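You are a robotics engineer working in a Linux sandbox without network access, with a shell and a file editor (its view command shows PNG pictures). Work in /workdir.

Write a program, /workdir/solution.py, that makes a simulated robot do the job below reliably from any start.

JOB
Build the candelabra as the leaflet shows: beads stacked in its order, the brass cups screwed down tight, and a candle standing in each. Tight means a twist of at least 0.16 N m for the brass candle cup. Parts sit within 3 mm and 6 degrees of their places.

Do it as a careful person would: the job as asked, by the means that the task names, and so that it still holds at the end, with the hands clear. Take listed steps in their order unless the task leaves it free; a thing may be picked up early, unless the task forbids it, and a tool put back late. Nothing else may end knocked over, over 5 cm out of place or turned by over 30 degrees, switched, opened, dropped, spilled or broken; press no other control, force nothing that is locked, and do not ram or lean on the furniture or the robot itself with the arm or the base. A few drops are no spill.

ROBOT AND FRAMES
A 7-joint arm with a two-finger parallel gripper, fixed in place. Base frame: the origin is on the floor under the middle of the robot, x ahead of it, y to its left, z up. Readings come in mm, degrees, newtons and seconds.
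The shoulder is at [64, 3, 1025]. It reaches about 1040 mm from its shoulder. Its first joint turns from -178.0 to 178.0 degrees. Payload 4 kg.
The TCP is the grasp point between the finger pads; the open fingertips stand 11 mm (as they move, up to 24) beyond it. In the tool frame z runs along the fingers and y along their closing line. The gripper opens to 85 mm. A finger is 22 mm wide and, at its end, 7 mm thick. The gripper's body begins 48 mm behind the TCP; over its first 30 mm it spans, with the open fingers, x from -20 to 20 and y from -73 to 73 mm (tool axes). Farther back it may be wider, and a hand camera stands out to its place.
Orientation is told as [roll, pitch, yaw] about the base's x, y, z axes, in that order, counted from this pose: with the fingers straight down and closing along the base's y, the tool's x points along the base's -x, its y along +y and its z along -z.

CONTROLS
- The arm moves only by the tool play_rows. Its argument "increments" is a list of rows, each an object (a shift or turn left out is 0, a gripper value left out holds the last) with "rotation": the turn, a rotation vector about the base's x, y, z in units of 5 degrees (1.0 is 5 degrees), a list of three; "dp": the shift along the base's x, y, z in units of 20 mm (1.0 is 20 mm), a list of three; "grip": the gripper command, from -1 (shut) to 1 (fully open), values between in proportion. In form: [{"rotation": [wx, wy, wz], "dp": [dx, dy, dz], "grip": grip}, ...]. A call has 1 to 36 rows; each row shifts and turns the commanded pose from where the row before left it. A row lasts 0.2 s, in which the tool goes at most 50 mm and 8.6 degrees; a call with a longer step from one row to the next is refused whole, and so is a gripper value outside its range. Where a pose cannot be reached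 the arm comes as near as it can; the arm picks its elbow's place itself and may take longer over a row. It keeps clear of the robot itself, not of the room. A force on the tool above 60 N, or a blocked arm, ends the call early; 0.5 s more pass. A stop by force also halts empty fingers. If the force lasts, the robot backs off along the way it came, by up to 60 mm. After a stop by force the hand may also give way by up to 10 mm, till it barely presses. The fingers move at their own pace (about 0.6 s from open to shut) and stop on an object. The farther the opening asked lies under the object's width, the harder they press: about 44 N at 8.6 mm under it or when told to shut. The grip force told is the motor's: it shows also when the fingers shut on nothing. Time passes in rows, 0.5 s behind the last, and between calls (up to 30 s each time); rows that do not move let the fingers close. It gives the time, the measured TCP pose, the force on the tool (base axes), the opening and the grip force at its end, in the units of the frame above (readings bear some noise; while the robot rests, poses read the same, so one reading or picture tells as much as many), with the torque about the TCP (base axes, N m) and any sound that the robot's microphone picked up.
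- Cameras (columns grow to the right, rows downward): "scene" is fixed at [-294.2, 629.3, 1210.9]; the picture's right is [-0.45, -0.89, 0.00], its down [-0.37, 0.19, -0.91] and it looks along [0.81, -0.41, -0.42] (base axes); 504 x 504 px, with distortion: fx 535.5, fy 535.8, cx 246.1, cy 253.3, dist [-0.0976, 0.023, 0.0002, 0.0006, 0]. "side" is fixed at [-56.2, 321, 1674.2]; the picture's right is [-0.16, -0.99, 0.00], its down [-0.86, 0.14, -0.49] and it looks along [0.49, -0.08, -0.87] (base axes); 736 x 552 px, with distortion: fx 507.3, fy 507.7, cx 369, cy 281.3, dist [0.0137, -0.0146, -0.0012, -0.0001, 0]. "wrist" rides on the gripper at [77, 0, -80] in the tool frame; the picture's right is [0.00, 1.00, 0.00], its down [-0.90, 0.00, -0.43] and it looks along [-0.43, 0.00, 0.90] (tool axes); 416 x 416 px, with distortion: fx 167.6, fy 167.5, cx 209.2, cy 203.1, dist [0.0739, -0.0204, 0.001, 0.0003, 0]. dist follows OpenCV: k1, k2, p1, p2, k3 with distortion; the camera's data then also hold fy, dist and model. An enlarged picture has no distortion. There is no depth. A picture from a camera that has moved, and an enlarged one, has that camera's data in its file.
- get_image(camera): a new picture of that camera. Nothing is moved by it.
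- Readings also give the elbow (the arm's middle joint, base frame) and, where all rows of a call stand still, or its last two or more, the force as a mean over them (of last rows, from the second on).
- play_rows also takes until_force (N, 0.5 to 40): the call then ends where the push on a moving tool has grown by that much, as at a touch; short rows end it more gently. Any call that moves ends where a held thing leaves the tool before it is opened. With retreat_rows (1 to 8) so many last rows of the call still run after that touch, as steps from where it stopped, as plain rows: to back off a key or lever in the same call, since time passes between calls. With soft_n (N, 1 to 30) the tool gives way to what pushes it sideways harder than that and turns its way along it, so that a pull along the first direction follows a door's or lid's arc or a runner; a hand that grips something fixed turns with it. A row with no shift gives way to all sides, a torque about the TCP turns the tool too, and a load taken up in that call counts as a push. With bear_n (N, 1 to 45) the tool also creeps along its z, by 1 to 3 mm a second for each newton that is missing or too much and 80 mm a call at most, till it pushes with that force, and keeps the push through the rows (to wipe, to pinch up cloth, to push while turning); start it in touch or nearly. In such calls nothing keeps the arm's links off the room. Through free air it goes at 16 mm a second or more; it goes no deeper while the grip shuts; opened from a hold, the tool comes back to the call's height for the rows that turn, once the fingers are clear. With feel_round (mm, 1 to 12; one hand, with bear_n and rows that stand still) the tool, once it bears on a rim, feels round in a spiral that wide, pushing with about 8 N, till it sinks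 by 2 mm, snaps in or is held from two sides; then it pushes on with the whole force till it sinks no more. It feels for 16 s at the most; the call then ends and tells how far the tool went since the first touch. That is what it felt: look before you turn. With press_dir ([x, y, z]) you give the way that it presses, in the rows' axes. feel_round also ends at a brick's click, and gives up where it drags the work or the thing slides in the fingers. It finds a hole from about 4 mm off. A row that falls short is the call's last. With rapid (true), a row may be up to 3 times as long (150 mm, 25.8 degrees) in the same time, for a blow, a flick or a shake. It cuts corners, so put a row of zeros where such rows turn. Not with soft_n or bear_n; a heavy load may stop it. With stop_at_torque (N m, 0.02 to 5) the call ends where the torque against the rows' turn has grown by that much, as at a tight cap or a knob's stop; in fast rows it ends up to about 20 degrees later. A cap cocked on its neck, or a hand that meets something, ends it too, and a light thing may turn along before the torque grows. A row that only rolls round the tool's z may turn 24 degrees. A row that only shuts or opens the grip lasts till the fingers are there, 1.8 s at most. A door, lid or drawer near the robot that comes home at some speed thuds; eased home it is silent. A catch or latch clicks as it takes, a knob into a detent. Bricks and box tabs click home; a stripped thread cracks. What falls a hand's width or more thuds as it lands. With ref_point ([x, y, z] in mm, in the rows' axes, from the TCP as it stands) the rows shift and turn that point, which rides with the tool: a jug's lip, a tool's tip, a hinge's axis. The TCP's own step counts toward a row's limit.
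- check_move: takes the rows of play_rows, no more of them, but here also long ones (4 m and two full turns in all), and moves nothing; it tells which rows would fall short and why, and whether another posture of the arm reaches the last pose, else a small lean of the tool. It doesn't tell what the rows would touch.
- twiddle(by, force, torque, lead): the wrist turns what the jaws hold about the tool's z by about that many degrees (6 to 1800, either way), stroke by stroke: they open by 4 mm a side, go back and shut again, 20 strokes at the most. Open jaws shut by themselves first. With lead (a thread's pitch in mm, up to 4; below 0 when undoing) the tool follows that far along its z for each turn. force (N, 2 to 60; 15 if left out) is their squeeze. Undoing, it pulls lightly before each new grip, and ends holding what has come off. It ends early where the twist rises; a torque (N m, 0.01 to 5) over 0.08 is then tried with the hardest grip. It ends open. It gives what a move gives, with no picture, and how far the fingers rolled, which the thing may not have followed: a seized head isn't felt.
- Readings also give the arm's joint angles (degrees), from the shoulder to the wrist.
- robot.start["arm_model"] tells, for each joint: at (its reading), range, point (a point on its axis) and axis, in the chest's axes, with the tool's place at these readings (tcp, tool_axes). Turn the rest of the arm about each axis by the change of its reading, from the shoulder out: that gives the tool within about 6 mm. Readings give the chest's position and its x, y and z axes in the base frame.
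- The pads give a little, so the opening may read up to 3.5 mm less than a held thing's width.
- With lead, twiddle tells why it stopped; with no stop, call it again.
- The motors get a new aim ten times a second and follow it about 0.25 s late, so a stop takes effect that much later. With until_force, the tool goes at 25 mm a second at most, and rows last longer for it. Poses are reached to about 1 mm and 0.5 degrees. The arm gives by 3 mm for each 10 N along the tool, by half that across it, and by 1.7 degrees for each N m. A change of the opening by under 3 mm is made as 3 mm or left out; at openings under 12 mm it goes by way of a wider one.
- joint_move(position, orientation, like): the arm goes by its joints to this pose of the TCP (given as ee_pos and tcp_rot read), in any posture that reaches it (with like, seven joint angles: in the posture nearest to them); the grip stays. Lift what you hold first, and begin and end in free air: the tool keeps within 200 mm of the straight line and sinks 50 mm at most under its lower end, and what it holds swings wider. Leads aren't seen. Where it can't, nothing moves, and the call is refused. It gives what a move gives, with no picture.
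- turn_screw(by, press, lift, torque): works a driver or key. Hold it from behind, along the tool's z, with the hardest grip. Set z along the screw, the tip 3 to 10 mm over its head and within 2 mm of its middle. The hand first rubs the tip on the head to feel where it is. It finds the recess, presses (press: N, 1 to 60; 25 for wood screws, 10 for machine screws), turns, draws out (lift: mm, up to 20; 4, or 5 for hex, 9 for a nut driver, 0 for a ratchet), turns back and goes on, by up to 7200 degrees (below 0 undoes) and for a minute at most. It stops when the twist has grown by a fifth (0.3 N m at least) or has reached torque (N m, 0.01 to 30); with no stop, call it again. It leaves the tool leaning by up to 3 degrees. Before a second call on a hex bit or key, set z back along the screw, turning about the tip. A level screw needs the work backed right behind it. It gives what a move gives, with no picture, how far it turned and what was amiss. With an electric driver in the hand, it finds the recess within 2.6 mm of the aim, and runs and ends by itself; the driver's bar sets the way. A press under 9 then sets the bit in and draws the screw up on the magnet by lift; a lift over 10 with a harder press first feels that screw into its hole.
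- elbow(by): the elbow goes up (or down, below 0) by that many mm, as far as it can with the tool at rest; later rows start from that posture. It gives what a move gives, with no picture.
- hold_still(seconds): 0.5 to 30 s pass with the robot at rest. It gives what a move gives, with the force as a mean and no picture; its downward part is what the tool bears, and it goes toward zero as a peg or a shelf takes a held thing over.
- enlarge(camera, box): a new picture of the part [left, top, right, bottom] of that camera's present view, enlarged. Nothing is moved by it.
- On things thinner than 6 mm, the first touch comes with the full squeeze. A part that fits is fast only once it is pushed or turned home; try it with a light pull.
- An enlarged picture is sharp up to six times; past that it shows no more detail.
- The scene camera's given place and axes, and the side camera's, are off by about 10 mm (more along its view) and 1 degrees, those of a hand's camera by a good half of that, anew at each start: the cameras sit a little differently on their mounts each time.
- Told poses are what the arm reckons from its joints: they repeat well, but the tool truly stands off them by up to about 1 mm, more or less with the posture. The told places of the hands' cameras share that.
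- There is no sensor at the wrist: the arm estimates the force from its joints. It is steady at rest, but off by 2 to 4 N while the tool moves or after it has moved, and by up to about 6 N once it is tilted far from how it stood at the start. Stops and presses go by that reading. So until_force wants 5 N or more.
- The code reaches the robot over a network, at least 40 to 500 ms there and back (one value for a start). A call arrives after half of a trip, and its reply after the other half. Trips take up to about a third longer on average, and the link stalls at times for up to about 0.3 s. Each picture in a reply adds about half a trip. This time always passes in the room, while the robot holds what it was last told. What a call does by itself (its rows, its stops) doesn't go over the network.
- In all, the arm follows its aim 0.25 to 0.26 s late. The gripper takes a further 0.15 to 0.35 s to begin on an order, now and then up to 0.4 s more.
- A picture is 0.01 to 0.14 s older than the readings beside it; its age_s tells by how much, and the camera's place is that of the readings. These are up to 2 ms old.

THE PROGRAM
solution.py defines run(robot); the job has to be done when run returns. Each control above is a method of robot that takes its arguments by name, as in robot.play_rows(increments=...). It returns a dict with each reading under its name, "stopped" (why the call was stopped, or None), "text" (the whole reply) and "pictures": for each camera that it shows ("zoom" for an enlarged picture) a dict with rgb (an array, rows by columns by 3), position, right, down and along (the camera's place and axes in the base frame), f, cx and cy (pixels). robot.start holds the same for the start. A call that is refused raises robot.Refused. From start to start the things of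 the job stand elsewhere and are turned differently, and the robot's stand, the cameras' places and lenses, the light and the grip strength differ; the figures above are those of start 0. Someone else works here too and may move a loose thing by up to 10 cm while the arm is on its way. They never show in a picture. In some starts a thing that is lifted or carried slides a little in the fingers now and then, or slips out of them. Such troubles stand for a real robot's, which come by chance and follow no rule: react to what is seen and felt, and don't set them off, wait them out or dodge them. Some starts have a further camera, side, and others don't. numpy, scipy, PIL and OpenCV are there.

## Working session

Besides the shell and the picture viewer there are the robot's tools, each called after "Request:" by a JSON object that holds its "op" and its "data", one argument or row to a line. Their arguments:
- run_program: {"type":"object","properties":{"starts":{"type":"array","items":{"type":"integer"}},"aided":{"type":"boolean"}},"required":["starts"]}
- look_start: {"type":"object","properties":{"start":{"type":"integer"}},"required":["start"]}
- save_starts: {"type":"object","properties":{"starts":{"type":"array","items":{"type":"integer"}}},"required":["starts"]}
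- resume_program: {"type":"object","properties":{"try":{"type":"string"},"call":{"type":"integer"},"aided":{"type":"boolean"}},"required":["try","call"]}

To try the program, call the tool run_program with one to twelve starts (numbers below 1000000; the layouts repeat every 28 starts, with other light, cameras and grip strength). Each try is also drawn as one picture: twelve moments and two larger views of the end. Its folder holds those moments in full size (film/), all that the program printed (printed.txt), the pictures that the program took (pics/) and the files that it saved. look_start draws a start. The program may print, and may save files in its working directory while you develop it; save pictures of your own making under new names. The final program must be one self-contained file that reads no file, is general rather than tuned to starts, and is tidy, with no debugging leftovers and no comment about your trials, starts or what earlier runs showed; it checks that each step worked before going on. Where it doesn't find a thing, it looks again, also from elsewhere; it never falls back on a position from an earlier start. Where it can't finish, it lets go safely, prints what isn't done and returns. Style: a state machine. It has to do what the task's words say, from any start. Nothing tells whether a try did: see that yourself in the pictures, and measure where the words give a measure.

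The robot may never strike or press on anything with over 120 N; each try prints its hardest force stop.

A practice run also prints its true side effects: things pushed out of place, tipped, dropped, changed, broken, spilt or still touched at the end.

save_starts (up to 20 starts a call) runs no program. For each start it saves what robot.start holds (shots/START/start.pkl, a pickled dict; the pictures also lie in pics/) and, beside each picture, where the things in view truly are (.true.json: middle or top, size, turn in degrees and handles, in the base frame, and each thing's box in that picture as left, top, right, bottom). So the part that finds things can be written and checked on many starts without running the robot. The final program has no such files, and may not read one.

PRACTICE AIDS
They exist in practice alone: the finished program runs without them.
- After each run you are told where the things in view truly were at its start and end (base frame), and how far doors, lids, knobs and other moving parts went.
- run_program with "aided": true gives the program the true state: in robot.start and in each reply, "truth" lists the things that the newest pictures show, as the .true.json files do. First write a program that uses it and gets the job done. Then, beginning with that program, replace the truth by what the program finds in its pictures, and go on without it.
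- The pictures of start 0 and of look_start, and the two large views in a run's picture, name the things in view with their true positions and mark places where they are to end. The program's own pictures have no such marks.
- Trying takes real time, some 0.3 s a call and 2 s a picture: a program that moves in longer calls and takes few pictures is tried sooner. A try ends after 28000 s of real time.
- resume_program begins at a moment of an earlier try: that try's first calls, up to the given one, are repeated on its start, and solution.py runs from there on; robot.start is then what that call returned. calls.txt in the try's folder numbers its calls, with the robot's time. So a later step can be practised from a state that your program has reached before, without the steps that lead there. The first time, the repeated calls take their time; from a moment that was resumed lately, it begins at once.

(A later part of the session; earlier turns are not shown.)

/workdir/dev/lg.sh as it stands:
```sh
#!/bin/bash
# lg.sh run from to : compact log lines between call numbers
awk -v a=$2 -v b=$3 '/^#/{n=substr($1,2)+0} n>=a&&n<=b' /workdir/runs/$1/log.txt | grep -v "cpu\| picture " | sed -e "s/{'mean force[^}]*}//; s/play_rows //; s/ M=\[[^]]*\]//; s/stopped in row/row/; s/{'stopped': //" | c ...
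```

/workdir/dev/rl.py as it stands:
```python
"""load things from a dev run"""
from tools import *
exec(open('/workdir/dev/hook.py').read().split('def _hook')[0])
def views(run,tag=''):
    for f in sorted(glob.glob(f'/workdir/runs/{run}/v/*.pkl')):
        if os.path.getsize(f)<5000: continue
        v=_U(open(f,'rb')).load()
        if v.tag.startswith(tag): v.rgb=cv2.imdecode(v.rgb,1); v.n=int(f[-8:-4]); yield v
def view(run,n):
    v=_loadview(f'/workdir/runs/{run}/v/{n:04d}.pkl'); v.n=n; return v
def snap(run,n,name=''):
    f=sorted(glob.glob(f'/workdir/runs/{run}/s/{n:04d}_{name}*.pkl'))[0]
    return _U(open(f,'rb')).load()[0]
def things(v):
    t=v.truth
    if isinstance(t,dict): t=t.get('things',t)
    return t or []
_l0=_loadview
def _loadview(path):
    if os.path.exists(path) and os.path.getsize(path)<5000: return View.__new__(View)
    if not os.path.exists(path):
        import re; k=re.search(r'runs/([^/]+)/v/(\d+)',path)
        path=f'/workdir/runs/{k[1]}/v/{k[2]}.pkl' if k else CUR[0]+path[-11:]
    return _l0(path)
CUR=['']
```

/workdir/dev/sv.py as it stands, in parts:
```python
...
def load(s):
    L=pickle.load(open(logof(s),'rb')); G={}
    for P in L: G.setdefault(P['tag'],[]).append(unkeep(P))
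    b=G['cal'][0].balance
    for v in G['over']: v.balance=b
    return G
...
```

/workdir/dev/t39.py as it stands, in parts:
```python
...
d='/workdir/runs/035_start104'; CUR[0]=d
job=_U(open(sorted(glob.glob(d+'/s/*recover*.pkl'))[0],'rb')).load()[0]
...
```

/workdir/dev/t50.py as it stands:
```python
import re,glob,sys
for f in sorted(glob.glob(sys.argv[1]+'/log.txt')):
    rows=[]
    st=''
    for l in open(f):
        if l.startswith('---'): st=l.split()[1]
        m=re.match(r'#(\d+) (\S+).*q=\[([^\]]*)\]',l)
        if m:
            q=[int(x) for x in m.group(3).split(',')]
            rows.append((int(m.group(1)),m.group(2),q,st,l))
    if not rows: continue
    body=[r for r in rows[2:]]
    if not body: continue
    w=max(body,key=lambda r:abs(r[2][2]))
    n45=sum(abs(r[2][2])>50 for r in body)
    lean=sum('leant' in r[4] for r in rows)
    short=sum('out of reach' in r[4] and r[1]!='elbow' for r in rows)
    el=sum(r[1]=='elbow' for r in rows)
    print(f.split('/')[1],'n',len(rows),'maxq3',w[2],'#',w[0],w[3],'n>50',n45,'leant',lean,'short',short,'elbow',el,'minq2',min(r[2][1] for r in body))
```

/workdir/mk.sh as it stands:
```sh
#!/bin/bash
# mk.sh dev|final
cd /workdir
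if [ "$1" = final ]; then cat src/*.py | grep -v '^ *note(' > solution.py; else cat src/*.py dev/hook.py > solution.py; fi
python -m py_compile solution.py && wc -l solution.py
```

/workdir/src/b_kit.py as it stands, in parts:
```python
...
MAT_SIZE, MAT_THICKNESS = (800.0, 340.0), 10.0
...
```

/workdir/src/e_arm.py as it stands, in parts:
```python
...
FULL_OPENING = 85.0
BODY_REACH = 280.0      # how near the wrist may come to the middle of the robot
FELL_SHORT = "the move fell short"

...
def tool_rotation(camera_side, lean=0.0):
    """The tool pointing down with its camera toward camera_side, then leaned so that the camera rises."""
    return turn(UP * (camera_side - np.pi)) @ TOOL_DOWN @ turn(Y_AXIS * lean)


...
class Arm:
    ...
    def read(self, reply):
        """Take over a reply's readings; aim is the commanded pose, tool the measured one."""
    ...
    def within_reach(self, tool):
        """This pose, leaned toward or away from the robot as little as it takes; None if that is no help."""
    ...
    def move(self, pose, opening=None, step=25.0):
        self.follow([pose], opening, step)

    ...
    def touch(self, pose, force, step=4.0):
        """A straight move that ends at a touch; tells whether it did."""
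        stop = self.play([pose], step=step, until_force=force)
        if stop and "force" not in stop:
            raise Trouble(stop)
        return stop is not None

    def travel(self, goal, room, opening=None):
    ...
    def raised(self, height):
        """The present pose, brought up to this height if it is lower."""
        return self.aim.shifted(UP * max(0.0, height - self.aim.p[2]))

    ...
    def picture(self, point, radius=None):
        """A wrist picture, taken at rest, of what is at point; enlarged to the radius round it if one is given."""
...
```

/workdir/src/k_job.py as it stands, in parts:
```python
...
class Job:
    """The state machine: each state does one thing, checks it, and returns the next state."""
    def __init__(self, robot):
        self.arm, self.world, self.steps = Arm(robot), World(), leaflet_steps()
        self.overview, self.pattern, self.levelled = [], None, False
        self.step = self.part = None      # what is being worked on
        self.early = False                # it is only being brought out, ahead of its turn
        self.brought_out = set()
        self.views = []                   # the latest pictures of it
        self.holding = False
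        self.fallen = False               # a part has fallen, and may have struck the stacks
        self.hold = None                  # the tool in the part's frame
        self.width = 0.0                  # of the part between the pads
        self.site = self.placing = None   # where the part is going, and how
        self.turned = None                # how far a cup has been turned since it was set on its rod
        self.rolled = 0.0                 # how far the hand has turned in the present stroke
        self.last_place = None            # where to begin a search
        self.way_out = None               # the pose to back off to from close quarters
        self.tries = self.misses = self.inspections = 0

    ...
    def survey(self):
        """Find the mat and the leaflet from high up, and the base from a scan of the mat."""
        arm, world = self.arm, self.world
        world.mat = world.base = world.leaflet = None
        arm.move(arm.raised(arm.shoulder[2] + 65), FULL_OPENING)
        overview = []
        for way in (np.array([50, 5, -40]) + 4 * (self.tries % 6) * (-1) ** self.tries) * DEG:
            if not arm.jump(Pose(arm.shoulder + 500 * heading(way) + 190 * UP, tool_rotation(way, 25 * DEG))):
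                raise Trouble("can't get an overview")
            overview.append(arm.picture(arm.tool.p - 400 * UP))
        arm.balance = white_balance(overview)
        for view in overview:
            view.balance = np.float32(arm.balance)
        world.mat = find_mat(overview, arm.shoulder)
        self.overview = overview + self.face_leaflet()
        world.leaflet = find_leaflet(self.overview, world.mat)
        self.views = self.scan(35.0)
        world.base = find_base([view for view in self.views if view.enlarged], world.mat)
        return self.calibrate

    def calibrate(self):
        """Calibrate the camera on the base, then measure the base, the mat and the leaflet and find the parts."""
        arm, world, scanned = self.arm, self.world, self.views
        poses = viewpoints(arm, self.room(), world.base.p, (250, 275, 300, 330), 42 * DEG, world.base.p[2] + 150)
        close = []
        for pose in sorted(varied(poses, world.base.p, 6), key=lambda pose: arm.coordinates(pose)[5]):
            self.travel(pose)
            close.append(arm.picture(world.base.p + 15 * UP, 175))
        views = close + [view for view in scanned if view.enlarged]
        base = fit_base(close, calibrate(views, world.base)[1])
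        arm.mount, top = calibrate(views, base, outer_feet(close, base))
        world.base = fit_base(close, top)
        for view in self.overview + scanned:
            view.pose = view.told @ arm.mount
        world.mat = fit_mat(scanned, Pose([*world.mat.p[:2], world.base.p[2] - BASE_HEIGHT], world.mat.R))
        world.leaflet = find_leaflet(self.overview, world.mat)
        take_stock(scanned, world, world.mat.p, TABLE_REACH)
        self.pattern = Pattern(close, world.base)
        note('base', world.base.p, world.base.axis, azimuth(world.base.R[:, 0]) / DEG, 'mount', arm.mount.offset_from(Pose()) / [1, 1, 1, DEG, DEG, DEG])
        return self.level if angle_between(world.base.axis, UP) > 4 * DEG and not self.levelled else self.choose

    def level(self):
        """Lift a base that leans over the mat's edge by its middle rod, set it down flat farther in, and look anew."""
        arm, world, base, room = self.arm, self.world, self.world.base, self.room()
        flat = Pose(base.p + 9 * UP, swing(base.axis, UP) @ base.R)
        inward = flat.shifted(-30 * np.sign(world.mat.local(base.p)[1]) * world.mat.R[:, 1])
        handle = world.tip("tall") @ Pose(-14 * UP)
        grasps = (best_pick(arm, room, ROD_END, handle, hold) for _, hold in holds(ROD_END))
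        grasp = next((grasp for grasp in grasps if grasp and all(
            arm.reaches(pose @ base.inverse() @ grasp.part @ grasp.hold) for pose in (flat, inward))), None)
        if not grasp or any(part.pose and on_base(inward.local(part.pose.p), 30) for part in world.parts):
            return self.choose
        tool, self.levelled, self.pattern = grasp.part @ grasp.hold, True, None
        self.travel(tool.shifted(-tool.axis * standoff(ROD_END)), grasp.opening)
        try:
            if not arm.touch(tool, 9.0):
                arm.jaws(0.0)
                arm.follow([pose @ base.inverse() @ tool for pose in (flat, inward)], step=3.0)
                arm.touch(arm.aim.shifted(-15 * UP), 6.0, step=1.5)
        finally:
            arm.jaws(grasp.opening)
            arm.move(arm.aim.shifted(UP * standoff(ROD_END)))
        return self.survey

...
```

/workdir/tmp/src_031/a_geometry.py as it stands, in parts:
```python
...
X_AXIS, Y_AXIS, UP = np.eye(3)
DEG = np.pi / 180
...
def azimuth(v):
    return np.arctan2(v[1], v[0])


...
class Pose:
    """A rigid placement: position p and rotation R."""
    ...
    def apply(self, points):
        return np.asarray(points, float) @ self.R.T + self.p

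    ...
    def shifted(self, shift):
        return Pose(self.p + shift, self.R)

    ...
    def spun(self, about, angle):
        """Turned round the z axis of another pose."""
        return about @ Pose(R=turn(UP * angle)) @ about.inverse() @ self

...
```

```bash
cd /workdir && dev/lg.sh 039_start159 0 112 230 | grep -v "^---\ recover\|^!!!\|stock\|cpu" | cut -c1-200 | awk 'NR<30 || NR>45' | head -100; python3 dev/t50.py 'runs/039_*'
```

```text
--- survey None (call 0, t 0)
#1 1 t=0.8 p=[40.4, 373.6, 1073.7] r=[0.1, 0.2, -0.2] F=[-0.2, 0.1, -0.3] w=85.1 g=0.1 q=[93, 9, 0, 92, 0, 79, 87] "row 1: the arm was blocked (arm near the robot's body); the", 'stops so far': 1} 
--- survey None (call 1, t 0.8)
#2 1 t=1.7 p=[40.1, 373.3, 1076.6] r=[0.1, 0.2, -0.2] F=[-0.3, 1.8, -0.8] w=85.1 g=0.1 q=[92, 9, 0, 91, 0, 80, 87] "row 1: the arm was blocked (arm near the robot's body); the", 'stops so far': 2} 
--- survey None (call 2, t 1.7)
#3 1 t=2.6 p=[40.3, 373.5, 1078.8] r=[0.1, 0.2, -0.2] F=[-1.2, 1.2, -0.4] w=85.1 g=0.0 q=[92, 9, -1, 91, 0, 80, 87] "row 1: the arm was blocked (arm near the robot's body); the", 'stops so far': 3} 
--- survey None (call 3, t 2.6)
#4 1 t=3.5 p=[40.0, 373.9, 1081.2] r=[0.1, 0.2, -0.2] F=[-1.3, 0.1, -0.2] w=85.1 g=0.1 q=[92, 9, -1, 90, 0, 81, 87] "row 1: the arm was blocked (arm near the robot's body); the", 'stops so far': 4} 
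--- survey None (call 4, t 3.5)
#5 1 t=4.4 p=[39.9, 373.6, 1082.0] r=[0.0, 0.2, -0.2] F=[-1.1, 0.4, -0.2] w=85.1 g=0.0 q=[92, 9, -1, 90, 0, 81, 87] "row 1: the arm was blocked (arm near the robot's body); the", 'stops so far': 5} 
--- survey None (call 5, t 4.4)
#6 1 t=5.3 p=[40.1, 373.5, 1083.7] r=[0.0, 0.2, -0.2] F=[-0.3, 0.9, -0.9] w=85.1 g=0.0 q=[92, 9, -1, 90, 0, 81, 87] "row 1: the arm was blocked (arm near the robot's body); the", 'stops so far': 6} 
--- survey None (call 6, t 5.3)
#7 1 t=6.2 p=[40.2, 373.4, 1084.2] r=[0.0, 0.2, -0.2] F=[-2.3, 0.3, 0.0] w=85.1 g=0.0 q=[92, 9, -1, 90, 0, 81, 87] "row 1: the arm was blocked (arm near the robot's body); the", 'stops so far': 7} 
--- survey None (call 7, t 6.2)
#8 1 t=7.1 p=[40.3, 373.2, 1085.5] r=[0.0, 0.2, -0.2] F=[-0.6, 0.0, -0.2] w=85.1 g=0.1 q=[91, 9, -2, 90, 0, 82, 87] "row 1: the arm was blocked (arm near the robot's body); the", 'stops so far': 8} 
--- survey None (call 8, t 7.1)
#9 1 t=8.0 p=[40.3, 373.1, 1086.0] r=[0.0, 0.2, -0.2] F=[-1.0, 1.1, 0.0] w=85.1 g=0.1 q=[91, 9, -2, 90, 0, 82, 87] "row 1: the arm was blocked (arm near the robot's body); the", 'stops so far': 9} 
--- survey None (call 9, t 8.0)
#10 1 t=8.8 p=[40.1, 373.1, 1089.7] r=[0.1, 0.2, -0.2] F=[-1.2, 2.1, 0.0] w=85.1 g=0.1 q=[91, 8, -2, 89, 0, 82, 87] {'stops so far': 9} 
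#11 joint_move 0 t=14.0 p=[454.4, 307.6, 1214.3] r=[0.0, 24.9, -142.2] F=[-1.0, 1.3, -0.5] w=85.1 g=0.1 q=[40, 8, 3, 72, -1, 75, 0] {'stops so far': 9} {'position': [454.00537680336095, 307.9307376628
#13 joint_move 0 t=16.9 p=[556.0, -61.7, 1214.7] r=[-0.1, 25.0, 172.8] F=[0.0, 1.2, -1.3] w=85.1 g=0.1 q=[-4, 8, 4, 72, -1, 75, 1] {'stops so far': 9} {'position': [556.273075820661, -60.8346717025737
#15 joint_move 0 t=20.0 p=[367.9, -393.7, 1214.5] r=[-0.1, 24.9, 128.1] F=[-0.8, 2.0, -0.1] w=85.1 g=0.0 q=[-52, 8, 0, 72, 0, 75, 0] {'stops so far': 9} {'position': [367.83073766282916, -393.90537680
#17 joint_move 0 t=24.4 p=[633.8, 288.9, 1166.7] r=[-0.2, 50.1, -135.3] F=[0.9, 1.0, -0.8] w=85.1 g=0.1 q=[15, 16, -1, 86, -36, 37, 49] {'stops so far': 9} {'position': [633.543289325507, 289.22698372
#19 joint_move 0 t=27.3 p=[513.1, 409.7, 1166.6] r=[0.0, 49.8, -135.1] F=[0.7, 1.0, -0.3] w=85.1 g=0.0 q=[43, 9, 4, 94, -10, 27, 12] {'stops so far': 9} {'position': [513.335136523794, 409.43513652379
#21 joint_move 0 t=30.7 p=[393.5, 529.7, 1166.8] r=[0.1, 49.9, -134.9] F=[0.7, 1.4, -0.8] w=85.1 g=0.0 q=[65, 13, 0, 90, 29, 33, -39] {'stops so far': 9} {'position': [393.1269837220809, 529.643289325
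#23 7 t=34.1 p=[195.4, 642.5, 1043.8] r=[0.1, 22.1, -134.8] F=[-0.3, 0.6, 0.9] w=85.1 g=0.0 q=[81, 37, -7, 59, 20, 68, -46] {'stops so far': 9} 
#26 4 t=36.6 p=[237.1, 501.7, 1043.2] r=[0.1, 22.1, -134.9] F=[-0.5, 1.3, 0.1] w=85.1 g=0.0 q=[71, 18, -8, 89, 18, 55, -42] {'stops so far': 9} 
#29 4 t=39.1 p=[377.7, 459.0, 1044.0] r=[0.1, 22.2, -134.9] F=[-0.3, 0.4, -0.3] w=85.1 g=0.0 q=[52, 20, -8, 87, 10, 52, -19] {'stops so far': 9} 
#59 10 t=115.8 p=[545.6, 592.7, 902.6] r=[-3.2, 19.6, -123.5] F=[0.0, 0.9, -0.2] w=31.8 g=0.1 q=[57, 59, 28, 43, -34, 65, 22] {'stops so far': 9} {'until_force': 9.0}
#60 1 t=117.0 p=[546.7, 592.4, 903.0] r=[-3.1, 19.7, -123.5] F=[1.8, 0.3, -0.6] w=8.1 g=26.6 q=[57, 59, 28, 43, -34, 65, 22]  
#61 19 t=121.4 p=[507.6, 558.1, 909.0] r=[0.8, 30.2, -121.9] F=[3.8, 4.1, -5.0] w=8.1 g=26.7 q=[64, 44, 26, 77, -38, 36, 35] {'stops so far': 9} 
#62 11 t=123.7 p=[508.5, 558.9, 908.8] r=[0.9, 30.6, -122.0] F=[3.4, 2.4, -1.8] w=8.1 g=27.2 q=[63, 44, 25, 78, -38, 35, 35] 'row 9: the force on the tool changed by as much as was aske', 'stops so fa
#63 1 t=125.1 p=[507.0, 557.4, 908.9] r=[-0.1, 30.1, -122.1] F=[0.1, 0.7, -1.2] w=31.4 g=0.0 q=[62, 44, 25, 77, -39, 36, 36]  
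#64 2 t=126.1 p=[507.8, 556.7, 946.5] r=[-0.1, 30.1, -122.1] F=[0.9, 1.1, -0.7] w=31.4 g=0.1 q=[63, 42, 27, 74, -36, 41, 33] {'stops so far': 9} 
--- survey None (call 64, t 126.1)
#65 6 t=128.4 p=[506.9, 556.6, 1089.3] r=[-0.2, 30.2, -122.1] F=[0.7, 1.0, -0.6] w=85.1 g=0.1 q=[64, 37, 32, 57, -31, 62, 24] {'stops so far': 9} 
#66 joint_move 0 t=130.7 p=[453.9, 307.9, 1215.0] r=[0.0, 25.1, -141.9] F=[0.6, 0.5, -0.3] w=85.1 g=0.1 q=[38, 8, 0, 72, 0, 75, 0] {'stops so far': 9} {'position': [454.00537680336095, 307.93073766282
#68 joint_move 0 t=133.6 p=[555.9, -61.1, 1214.3] r=[-0.4, 24.9, 172.8] F=[0.9, 1.6, -0.1] w=85.1 g=0.1 q=[-4, 8, 4, 72, -1, 75, 1] {'stops so far': 9} {'position': [556.273075820661, -60.834671702573
#70 joint_move 0 t=136.8 p=[367.1, -393.9, 1214.6] r=[0.2, 24.9, 128.1] F=[0.0, 1.9, -0.6] w=85.1 g=0.0 q=[-50, 8, 2, 72, 0, 75, 0] {'stops so far': 9} {'position': [367.83073766282916, -393.905376803
#72 joint_move 0 t=141.4 p=[639.0, 283.9, 1167.2] r=[-0.3, 49.8, -135.3] F=[1.3, 0.7, 0.0] w=85.1 g=0.1 q=[14, 17, -2, 85, -36, 39, 49] {'stops so far': 9} {'position': [639.543289325507, 283.22698372
#74 joint_move 0 t=144.4 p=[519.6, 404.2, 1167.0] r=[0.0, 50.1, -134.9] F=[1.3, 0.0, 0.4] w=85.1 g=0.2 q=[40, 10, 2, 94, -12, 27, 15] {'stops so far': 9} {'position': [519.335136523794, 403.4351365237
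#76 joint_move 0 t=147.9 p=[398.8, 523.8, 1166.9] r=[-0.2, 50.1, -135.2] F=[0.0, 1.2, -1.1] w=85.1 g=0.0 q=[65, 12, 1, 91, 28, 32, -37] {'stops so far': 9} {'position': [399.1269837220809, 523.6432893
#78 7 t=150.7 p=[195.2, 630.9, 1043.4] r=[0.3, 22.3, -134.9] F=[1.6, 0.8, 0.6] w=85.1 g=0.2 q=[82, 35, -6, 62, 20, 67, -46] {'stops so far': 9} 
#81 4 t=152.6 p=[237.6, 489.1, 1043.2] r=[0.0, 21.9, -134.9] F=[-0.2, 0.9, 0.2] w=85.1 g=0.1 q=[71, 17, -7, 91, 17, 54, -40] {'stops so far': 9} 
#84 4 t=154.4 p=[379.0, 447.5, 1043.6] r=[-0.1, 21.8, -134.8] F=[-0.3, 1.1, 0.1] w=85.1 g=0.1 q=[52, 19, -6, 88, 8, 52, -16] {'stops so far': 9} 
#87 4 t=156.2 p=[420.7, 305.0, 1043.9] r=[-0.1, 22.1, -134.9] F=[0.7, 1.0, -0.5] w=85.1 g=0.0 q=[34, 9, -6, 102, -2, 48, 7] {'stops so far': 9} 
#90 4 t=157.9 p=[563.3, 263.2, 1043.8] r=[-0.1, 21.9, -134.8] F=[-0.5, 0.2, 0.2] w=85.1 g=0.0 q=[21, 22, -4, 84, -8, 54, 25] {'stops so far': 9} 
#93 4 t=159.8 p=[605.4, 121.1, 1043.2] r=[0.0, 22.0, -134.9] F=[0.0, 1.8, 0.2] w=85.1 g=0.0 q=[2, 23, -4, 83, -15, 58, 46] {'stops so far': 9} 
#96 4 t=161.6 p=[746.8, 79.0, 1043.5] r=[0.0, 21.8, -135.2] F=[0.1, 1.3, 0.0] w=85.1 g=0.0 q=[-1, 44, -2, 46, -14, 75, 46] {'stops so far': 9} 
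--- calibrate None (call 98, t 161.6)
#99 19 t=166.7 p=[524.1, 513.8, 944.1] r=[-0.1, -19.9, 97.0] F=[-0.4, 0.2, 0.5] w=85.1 g=0.2 q=[49, 50, 20, 53, -35, 72, -110] {'stops so far': 9} 
#101 19 t=171.4 p=[341.5, 563.2, 935.1] r=[0.1, 55.0, -172.9] F=[1.0, 0.9, -1.1] w=85.1 g=0.1 q=[114, 54, 50, 88, 24, 39, -95] {'stops so far': 9} 
#103 elbow 0 t=173.6 p=[341.7, 563.2, 935.5] r=[0.1, 55.0, -173.0] F=[1.5, 1.9, -0.8] w=85.1 g=0.2 q=[98, 46, 19, 87, 55, 51, -116] {'out of reach, approached as fa': 'row 1', 'stops so far': 9} {'by'
#104 5 t=176.0 p=[463.6, 578.6, 953.0] r=[0.1, 19.9, -172.6] F=[0.4, 0.6, -0.3] w=85.1 g=0.1 q=[57, 52, -14, 46, 29, 73, -64] {'stops so far': 9} 
#106 19 t=181.3 p=[535.2, 412.4, 934.6] r=[-0.1, 54.7, -82.8] F=[-1.0, 1.2, 0.1] w=85.1 g=0.2 q=[-16, 72, -79, 85, 28, 39, 56] {'stops so far': 9} 
#108 elbow 0 t=185.8 p=[534.8, 412.6, 935.0] r=[0.2, 54.9, -82.7] F=[0.4, -0.4, -0.7] w=85.1 g=0.1 q=[12, 46, -9, 87, -62, 56, 120] {'out of reach, approached as fa': 'row 1', 'stops so far': 9} {'by'
#109 13 t=189.0 p=[445.3, 583.3, 946.8] r=[14.2, -14.4, -39.8] F=[0.6, 0.8, 0.1] w=85.1 g=0.1 q=[73, 52, 26, 49, -4, 69, 84] {'stops so far': 9} 
#111 6 t=191.1 p=[443.9, 575.7, 945.2] r=[-0.1, -19.8, 7.2] F=[-0.1, 2.4, -0.4] w=85.1 g=0.1 q=[69, 50, 15, 52, 5, 67, 125] {'stops so far': 9} 
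  . base [532.41 582.36 779.87] [0.14 0.13 0.98] 129.98 mount [ 0.29  4.06  5.78 -0.12  0.2  -0.58]
039_start134 n 21 maxq3 [95, 59, 48, 51, -2, 90, -101] # 37 calibrate n>50 0 leant 0 short 0 elbow 1 minq2 -1
039_start147 n 21 maxq3 [28, 50, 42, 59, -11, 80, -90] # 37 calibrate n>50 0 leant 0 short 0 elbow 1 minq2 1
039_start149 n 21 maxq3 [85, 46, 40, 65, -8, 78, -92] # 37 calibrate n>50 0 leant 0 short 0 elbow 1 minq2 1
039_start150 n 21 maxq3 [57, 57, 47, 45, -18, 89, -88] # 37 calibrate n>50 0 leant 0 short 0 elbow 1 minq2 0
039_start151 n 21 maxq3 [118, 52, 63, 108, 19, 32, -97] # 37 calibrate n>50 2 leant 0 short 0 elbow 1 minq2 4
039_start152 n 20 maxq3 [60, 57, 34, 37, -8, 92, -93] # 37 calibrate n>50 0 leant 0 short 0 elbow 0 minq2 7
039_start157 n 20 maxq3 [62, 64, 28, 23, -5, 97, -95] # 37 calibrate n>50 0 leant 0 short 0 elbow 0 minq2 8
039_start159 n 60 maxq3 [-16, 80, -89, 84, 45, 44, 44] # 51 calibrate n>50 2 leant 0 short 0 elbow 4 minq2 8
039_start161 n 22 maxq3 [-49, 78, -90, 100, 45, 40, 42] # 42 calibrate n>50 2 leant 0 short 0 elbow 2 minq2 3
039_start163 n 21 maxq3 [44, 48, 50, 65, -51, 95, -95] # 35 calibrate n>50 0 leant 0 short 0 elbow 1 minq2 -5
039_start164 n 21 maxq3 [25, 54, 43, 56, -50, 93, -100] # 35 calibrate n>50 0 leant 0 short 0 elbow 1 minq2 -1
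039_start167 n 23 maxq3 [50, 48, 54, 68, -18, 79, -84] # 39 calibrate n>50 1 leant 0 short 0 elbow 3 minq2 -10grep: warning: stray \ before white space
```

```bash
cd /workdir && cat dev/t44.py; grep -n "def find_leaflet" -A48 src/*.py | cut -d- -f3- | cut -c1-130
```

```text
from rl import *
from rl import _U
ims=[]
for d in sorted(glob.glob('/workdir/runs/'+sys.argv[1])):
    run=d.split('/')[-1]; CUR[0]=d
    f=sorted(glob.glob(d+'/s/*choose*.pkl'))[:1] or sorted(glob.glob(d+'/s/*calibrate*.pkl'))[-1:]
    job=_U(open(f[0],'rb')).load()[0]
    j0=_U(open(sorted(glob.glob(d+'/s/*calibrate*.pkl'))[-1],'rb')).load()[0]
    w=job.world
    fm=lambda l: l and np.r_[l.p[:2],azimuth(l.R[:,0])/DEG].round(0)
    print(run,fm(w.mat.inverse()@j0.world.leaflet),fm(w.mat.inverse()@w.leaflet))
    for v in job.overview[3:][:3]:
        im=v.rgb[:,:,::-1].copy()
        c=v.project(w.leaflet.apply(np.array([[-1,-1,0],[1,-1,0],[1,1,0],[-1,1,0]])*[235,165,0]))
        cv2.polylines(im,[c.astype(np.int32)],True,(0,0,255),1)
        ims.append(put(im,run))
save(ims,6,280)
src/i_find.py:29:def find_leaflet(views, mat):
    """The pose of the leaflet, which leans back behind the mat, from its print as pairs of views see it."""
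    def standing(x, y, yaw):
        return (mat @ Pose([x, y, -MAT_THICKNESS], turn(UP * yaw) @ turn(X_AXIS * LEAFLET_LEAN))
                @ Pose([0, LEAFLET_SIZE[1] / 2, 0]))

    chart = Chart(standing(0, MAT_SIZE[1] / 2 + 80, 0), 420, 1.5)
    found = [(view, features(image, seen & (chart.points[..., 2] > mat.p[2] - 20)))
             for view in views for image, seen in [laid_on(chart, view)]]
    points = [np.zeros((0, 3))]
    for (a, in_a), (b, in_b) in itertools.combinations(found, 2):
        if norm(a.pose.p - b.pose.p) > 100:
            i, j = flat_matches(in_a, in_b, 1.5)
            crossed, gap = crossing(a.pose.p, chart.point(in_a[0][i]) - a.pose.p,
                                    b.pose.p, chart.point(in_b[0][j]) - b.pose.p)
            points.append(mat.local(crossed[gap < 12]))
    x, y, z = np.concatenate(points).T
    foot = y - (z + MAT_THICKNESS) / np.tan(LEAFLET_LEAN)
    x, foot = (values[(z > 10) & (z < 300) & (foot > MAT_SIZE[1] / 2 - 30)] for values in (x, foot))
    if len(x) < 30:
        raise Trouble("the leaflet isn't seen")
    middle = np.mean(np.percentile(x, [2, 98]))
    y, slope = least_squares(lambda line: line[0] + line[1] * (x - middle) - foot, [np.median(foot), 0],
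                             loss="cauchy", f_scale=2.0).x
    return standing(middle, y, np.arctan(slope))


def rest_guesses(shape, point, world):
    """The poses in which a part may lie with its centre at about this point; it may lean on an edge."""
    spins = np.arange(3) * 2 * np.pi / 3 / shape.sides if shape.sides else [0.0]
    turns = [turn(UP * spin) for spin in spins]
    turns += [turn(25 * DEG * heading(way)) @ R for way in np.arange(4) * np.pi / 2 for R in turns]
    for tilt in shape.rests[1:]:
        ways = [0] if tilt == 180 else np.arange(0, 180 if shape.flips else 360, 15 if shape is CANDLE else 30)
        turns += [turn(UP * way * DEG) @ turn(Y_AXIS * tilt * DEG) for way in ways]
    ground = world.ground(point)
    return [Pose([*point[:2], ground - (shape.corners @ R[2]).min()], R) for R in turns]


def behind_hand(view, points):
    """Which of these points a finger hides from the camera."""
    eye, local = view.tool.local(view.pose.p), view.tool.local(points)
    low, high = hand_boxes(view.opening)[:, :8]
    with np.errstate(divide="ignore", invalid="ignore"):
        a, b = ((side - eye) / (local - eye)[:, None] for side in (low, high))
    enter, leave = np.minimum(a, b).max(-1), np.maximum(a, b).min(-1)
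    return ((enter < leave) & (enter < 1.0) & (leave > 0)).any(1)
```

```bash
cd /workdir && for r in 038_start131 037_start103 037_start75 039_start159; do echo $r; grep -A12 "^--- level" runs/$r/log.txt | grep "^#\|\. " | sed 's/M=\[[^]]*\]//' | cut -c1-130 | head -8; grep "\. base.*mount" runs/$r/log.txt; done; for d in runs/03[1-9]_*; do grep -m1 "^#1 " $d/log.txt | sed 's/.*p=\(\[[^]]*\]\).*q=\(\[[^]]*\]\).*/\1 \2/'; done | python3 -c "
import sys,re,math
rows=[[float(x) for x in re.findall(r'-?[\d.]+',l)] for l in sys.stdin if l.startswith('[')]
rows=[(round(math.degrees(math.atan2(r[1]-3,r[0]-64))),round(math.hypot(r[1]-3,r[0]-64)),round(r[2])) for r in rows]
print(sorted(set(rows)))"; python3 - <<'E'
import pickle,glob
print(sorted(round(pickle.load(open(f,'rb'))['ee_pos'][2]) for f in glob.glob('/workdir/shots/*/start.pkl')))
E
```

```text
038_start131
#50 play_rows 23 t=115.6 p=[540.8, 583.2, 936.3] r=[-2.9, 19.9, -122.7] F=[-1.2, -0.9, -0.2]  w=32.3 g=0.1 q=[56, 55, 24, 44, -29,
#51 play_rows 10 t=118.4 p=[545.9, 593.8, 900.7] r=[-2.9, 19.8, -122.7] F=[-1.1, -1.0, -0.2]  w=32.3 g=0.1 q=[56, 58, 23, 43, -30,
#52 play_rows 1 t=119.9 p=[546.3, 593.5, 900.8] r=[-2.8, 19.8, -122.7] F=[0.5, -2.0, 0.1]  w=7.9 g=31.6 q=[56, 58, 23, 43, -29, 63
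#53 play_rows 19 t=124.5 p=[507.0, 556.2, 904.7] r=[0.0, 29.3, -121.3] F=[-0.4, 1.4, -12.7]  w=7.9 g=31.7 q=[60, 44, 20, 76, -34, 
#54 play_rows 11 t=126.9 p=[507.8, 557.0, 903.6] r=[-0.2, 30.0, -121.4] F=[-0.9, 2.2, -7.4]  w=7.9 g=31.7 q=[60, 44, 19, 77, -34, 
#55 play_rows 1 t=128.4 p=[508.0, 557.1, 904.1] r=[-0.2, 30.0, -121.4] F=[-0.8, 0.9, 1.0]  w=31.7 g=0.1 q=[59, 44, 19, 77, -34, 34
#56 play_rows 2 t=129.6 p=[507.7, 556.4, 941.7] r=[-0.1, 30.0, -121.3] F=[-2.2, 0.9, -0.5]  w=31.7 g=0.0 q=[60, 42, 21, 74, -32, 3
#57 play_rows 6 t=132.1 p=[507.3, 556.1, 1090.0] r=[0.0, 30.0, -121.5] F=[-2.8, -0.2, 0.9]  w=84.7 g=0.1 q=[61, 37, 27, 56, -27, 6
  . base [532.69 583.47 779.21] [0.14 0.13 0.98] 128.66 mount [ 0.09 -2.7   6.63 -0.21 -0.01 -0.62]
  . base [511.15 562.82 780.88] [-0.  0.  1.] 136.48 mount [ 0.13 -2.66  6.56 -0.21 -0.02 -0.62]
037_start103
#49 play_rows 23 t=107.3 p=[539.8, 582.5, 935.9] r=[-2.8, 19.4, -122.5] F=[0.2, 1.1, 0.3]  w=32.5 g=0.0 q=[56, 55, 25, 43, -30, 67
#50 play_rows 10 t=110.1 p=[545.3, 594.1, 901.3] r=[-2.9, 19.5, -122.6] F=[-0.1, -0.2, 0.9]  w=32.5 g=0.1 q=[56, 59, 24, 42, -30, 
#51 play_rows 1 t=111.6 p=[545.7, 593.3, 901.3] r=[-2.9, 19.4, -122.6] F=[0.9, -1.4, 0.8]  w=8.1 g=24.6 q=[56, 59, 24, 42, -30, 64
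#52 play_rows 19 t=116.9 p=[507.6, 556.0, 910.4] r=[-0.2, 29.3, -121.7] F=[-0.2, -0.5, -13.0]  w=8.1 g=24.9 q=[60, 44, 21, 76, -34
#53 play_rows 11 t=119.0 p=[507.3, 555.1, 907.7] r=[-0.3, 29.8, -121.8] F=[0.7, -0.2, -8.6]  w=8.1 g=25.2 q=[60, 44, 20, 77, -34, 
#54 play_rows 1 t=121.1 p=[506.9, 555.7, 903.6] r=[-0.1, 29.9, -121.7] F=[0.4, 0.5, 0.6]  w=31.6 g=0.2 q=[60, 44, 20, 78, -34, 34,
#55 play_rows 2 t=122.2 p=[506.6, 555.3, 941.2] r=[-0.1, 29.9, -121.7] F=[0.5, -0.4, 0.7]  w=31.6 g=0.0 q=[61, 42, 22, 75, -32, 39
#56 play_rows 6 t=124.6 p=[506.7, 555.6, 1085.7] r=[-0.1, 30.0, -121.7] F=[-0.3, 0.5, 0.7]  w=84.9 g=0.1 q=[62, 37, 28, 57, -27, 6
  . base [532.46 583.32 779.31] [0.14 0.13 0.98] 128.64 mount [-2.4  -0.96  9.77 -0.68  0.35 -0.03]
  . base [510.8  561.54 780.52] [-0. -0.  1.] 137.12 mount [-2.34 -1.06 10.1  -0.68  0.33 -0.03]
037_start75
#48 play_rows 21 t=113.0 p=[541.8, 582.5, 935.6] r=[-3.0, 19.4, -122.4] F=[-0.7, -0.4, -1.3]  w=32.4 g=0.1 q=[55, 56, 23, 43, -28,
#49 play_rows 10 t=115.9 p=[547.1, 594.3, 900.7] r=[-3.0, 19.4, -122.4] F=[1.1, 0.2, -0.3]  w=32.4 g=0.0 q=[55, 59, 22, 42, -28, 6
#50 play_rows 1 t=117.3 p=[546.9, 594.5, 901.3] r=[-2.9, 19.5, -122.4] F=[0.4, 0.8, 0.1]  w=7.9 g=42.8 q=[55, 59, 22, 42, -28, 64,
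#51 play_rows 19 t=122.0 p=[509.2, 556.4, 905.3] r=[0.3, 29.6, -120.8] F=[0.9, 1.4, -12.6]  w=7.9 g=43.0 q=[59, 44, 20, 77, -33, 3
#52 play_rows 11 t=125.3 p=[511.8, 559.0, 904.3] r=[0.2, 30.7, -121.0] F=[0.2, -0.3, -1.6]  w=7.9 g=42.5 q=[59, 44, 18, 77, -34, 3
#53 play_rows 1 t=126.8 p=[511.8, 559.1, 904.5] r=[0.2, 30.7, -121.0] F=[0.0, 0.0, -0.5]  w=32.4 g=0.1 q=[59, 44, 18, 77, -34, 33,
#54 play_rows 2 t=128.1 p=[511.5, 558.9, 941.6] r=[0.2, 30.7, -120.9] F=[-0.8, -1.1, -0.1]  w=32.4 g=0.0 q=[60, 42, 20, 74, -31, 3
#55 play_rows 6 t=130.6 p=[511.5, 558.7, 1089.6] r=[0.2, 30.8, -121.1] F=[-0.1, -0.9, -0.1]  w=85.2 g=0.0 q=[61, 37, 26, 56, -26, 
  . base [532.92 583.23 778.94] [0.13 0.13 0.98] 128.65 mount [  0.42 -10.21   5.52  -0.3    0.56   0.49]
  . base [515.35 564.24 780.82] [-0.  0.  1.] 134.37 mount [  0.51 -10.32   5.34  -0.32   0.55   0.5 ]
039_start159
#58 play_rows 23 t=113.2 p=[540.3, 580.6, 937.6] r=[-3.2, 19.6, -123.5] F=[0.8, 1.1, -0.2]  w=31.8 g=0.1 q=[57, 55, 29, 44, -34, 6
#59 play_rows 10 t=115.8 p=[545.6, 592.7, 902.6] r=[-3.2, 19.6, -123.5] F=[0.0, 0.9, -0.2]  w=31.8 g=0.1 q=[57, 59, 28, 43, -34, 6
#60 play_rows 1 t=117.0 p=[546.7, 592.4, 903.0] r=[-3.1, 19.7, -123.5] F=[1.8, 0.3, -0.6]  w=8.1 g=26.6 q=[57, 59, 28, 43, -34, 65
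#61 play_rows 19 t=121.4 p=[507.6, 558.1, 909.0] r=[0.8, 30.2, -121.9] F=[3.8, 4.1, -5.0]  w=8.1 g=26.7 q=[64, 44, 26, 77, -38, 36
#62 play_rows 11 t=123.7 p=[508.5, 558.9, 908.8] r=[0.9, 30.6, -122.0] F=[3.4, 2.4, -1.8]  w=8.1 g=27.2 q=[63, 44, 25, 78, -38, 35
#63 play_rows 1 t=125.1 p=[507.0, 557.4, 908.9] r=[-0.1, 30.1, -122.1] F=[0.1, 0.7, -1.2]  w=31.4 g=0.0 q=[62, 44, 25, 77, -39, 36
#64 play_rows 2 t=126.1 p=[507.8, 556.7, 946.5] r=[-0.1, 30.1, -122.1] F=[0.9, 1.1, -0.7]  w=31.4 g=0.1 q=[63, 42, 27, 74, -36, 41
#65 play_rows 6 t=128.4 p=[506.9, 556.6, 1089.3] r=[-0.2, 30.2, -122.1] F=[0.7, 1.0, -0.6]  w=85.1 g=0.1 q=[64, 37, 32, 57, -31, 6
  . base [533.11 582.62 780.7 ] [0.14 0.13 0.98] 128.58 mount [ 0.31  4.11  5.4  -0.12  0.19 -0.56]
  . base [532.41 582.36 779.87] [0.14 0.13 0.98] 129.98 mount [ 0.29  4.06  5.78 -0.12  0.2  -0.58]
[(-44, 377, 1089), (-16, 446, 1090), (-8, 402, 1090), (-6, 396, 1090), (-4, 396, 1090), (-1, 388, 1105), (3, 402, 1090), (5, 398, 1090), (7, 423, 1090), (8, 396, 1090), (9, 403, 1090), (10, 373, 1091), (13, 397, 1090), (17, 384, 1090), (18, 398, 1090), (19, 398, 1103), (21, 390, 1090), (22, 487, 1090), (28, 401, 1090), (31, 486, 1091), (32, 403, 1097), (35, 491, 1091), (38, 490, 1090), (42, 408, 1090), (42, 433, 1090), (45, 410, 1090), (47, 411, 1090), (49, 413, 1090), (51, 415, 1090), (53, 424, 1090), (56, 418, 1090), (57, 419, 1090), (57, 421, 1090), (57, 422, 1090), (60, 339, 1103), (62, 424, 1090), (62, 424, 1098), (62, 432, 1090), (62, 433, 1090), (64, 423, 1091), (64, 425, 1090), (65, 426, 1090), (65, 427, 1090), (67, 456, 1090), (69, 424, 1091), (69, 430, 1090), (71, 430, 1090), (71, 432, 1090), (72, 481, 1090), (73, 434, 1090), (73, 437, 1090), (74, 434, 1090), (76, 420, 1090), (76, 438, 1090), (82, 413, 1102), (87, 364, 1099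), (89, 366, 1091), (90, 368, 1104), (90, 452, 1090), (91, 453, 1090), (94, 371, 1074), (98, 426, 1090), (103, 383, 1090)]
[1007, 1015, 1018, 1018, 1021, 1028, 1029, 1030, 1036, 1039, 1041, 1053, 1055, 1057, 1057, 1060, 1065, 1069, 1070, 1073, 1080, 1087, 1088, 1097, 1099, 1103, 1104, 1105]
```

```bash
cd /workdir/dev && python3 t44.py '039_start1[45]*' 2>&1 | tail -12
```

```text
039_start147 [-47. 296.   2.] [-47. 296.   2.]
039_start149 [ 29. 337.  10.] [ 29. 337.  10.]
039_start150 [-34. 325.  11.] [-34. 325.  11.]
039_start151 [ 15. 283.  -1.] [ 15. 283.  -1.]
039_start152 [ 96. 331.   3.] [ 96. 331.   3.]
039_start157 [-103.  343.   -3.] [-103.  343.   -3.]
039_start159 [ 56. 360.  -5.] [ 56. 360.  -5.]
```

View /workdir/tmp/a.png

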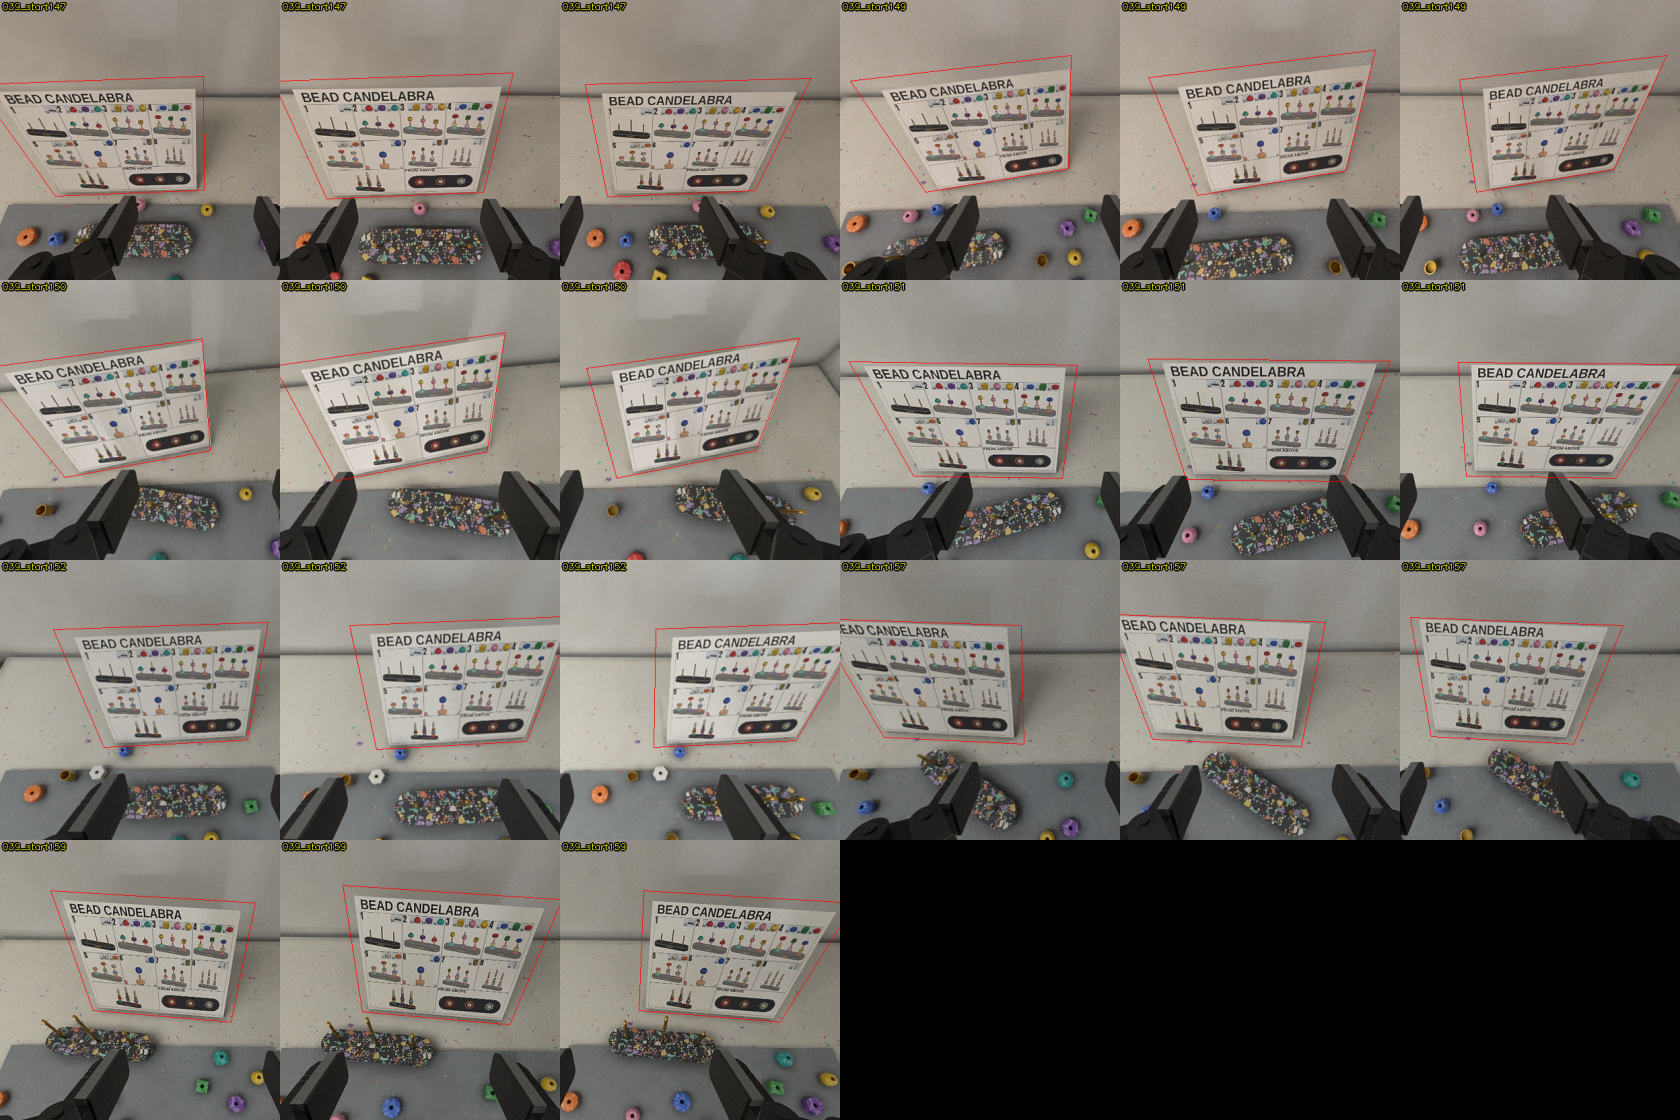

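```bash
cd /workdir && grep -n "def spun" -A5 src/a_geometry.py && python3 - <<'E'
s=open('src/k_job.py').read()
s=s.replace('''        arm.move(arm.raised(arm.shoulder[2] + 65), FULL_OPENING)
''','''        facing = azimuth(arm.aim.p - arm.shoulder)
        to_front = np.clip(facing, -MAST_SIDE, MAST_SIDE) - facing
        arm.move(arm.raised(arm.shoulder[2] + 65).spun(Pose(arm.shoulder), to_front), FULL_OPENING)
''')
s=s.replace("flat = Pose(base.p + 9 * UP,","flat = Pose(base.p + 18 * UP,")
s=s.replace("arm.touch(arm.aim.shifted(-15 * UP), 6.0, step=1.5)\n        finally","arm.touch(arm.aim.shifted(-25 * UP), 6.0, step=1.5)\n        finally")
s=s.replace("self.overview, self.pattern, self.levelled = [], None, False","self.overview, self.pattern = [], None")
s=s.replace("self.tries = self.misses = self.inspections = 0","self.tries = self.misses = self.levellings = self.inspections = 0")
s=s.replace("> 4 * DEG and not self.levelled else self.choose","> 4 * DEG and self.levellings < 2 else self.choose")
s=s.replace("        tool, self.levelled, self.pattern = grasp.part @ grasp.hold, True, None\n","        tool, self.pattern = grasp.part @ grasp.hold, None\n        self.levellings += 1\n")
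open('src/k_job.py','w').write(s)
s=open('src/e_arm.py').read()
s=s.replace('''FELL_SHORT = ''','''MAST_SIDE = 70 * DEG    # farther round than this, a raised arm comes near the robot's camera mast
FELL_SHORT = ''')
open('src/e_arm.py','w').write(s)
E
cat > dev/extra.py <<'E'
def choose(self):
    print('q',np.round(self.arm.joints/DEG),'base',self.world.base.axis,'parts',sum(bool(p.pose) for p in self.world.parts))
    self.steps.clear()
    return None
Job.choose=choose
if job.arm.tool.p[1]<330 or job.arm.tool.p[0]>150:
  def face_leaflet(self):
    arm, mat, views = self.arm, self.world.mat, []
    forward = tool_rotation(azimuth(mat.R[:, 1]), 50 * DEG)
    for x in (170, 0, -170):
        pose = arm.within_reach(Pose(mat.apply([x, 0, 420]), forward))
        if pose:
            self.travel(pose, FULL_OPENING)
            views.append(arm.picture(mat.apply([0, MAT_SIZE[1] / 2 + 160, 130]), 370))
    return views
  Job.face_leaflet=face_leaflet; print('old leaflet')
E
./mk.sh dev; grep -m1 "^#1 " runs/038_start122/log.txt | cut -c1-100; grep -l "p=\[.*" /dev/null; for d in runs/03[1-9]_*; do grep -m1 "^#1 " $d/log.txt | sed "s|.*p=\(\[[^]]*\]\).*|$d \1|"; done | awk -F'[][,]' '$2<100'
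```

```text
93:    def spun(self, about, angle):
94-        """Turned round the z axis of another pose."""
95-        return about @ Pose(R=turn(UP * angle)) @ about.inverse() @ self
96-
97-    def offset_from(self, other):
98-        return np.r_[self.p - other.p, turn_vector(self.R @ other.R.T)]
2326 solution.py
#1 play_rows 1 t=1.3 p=[451.5, -6.1, 1104.9] r=[0.0, -0.1, -0.1] F=[-0.1, 0.2, 0.2] M=[-0.04, 0.01, 
runs/031_start36 [85.5, 366.2, 1099.4]
runs/031_start37 [3.3, 424.3, 1090.0]
runs/033_start71 [71.9, 369.4, 1090.6]
runs/035_start103 [66.9, 370.6, 1104.0]
runs/037_start103 [66.9, 370.6, 1104.0]
runs/038_start134 [-23.8, 376.1, 1090.0]
runs/039_start134 [-23.9, 376.0, 1089.5]
runs/039_start151 [59.1, 456.0, 1090.2]
runs/039_start152 [66.3, 454.9, 1089.9]
runs/039_start159 [40.4, 373.6, 1073.7]
```

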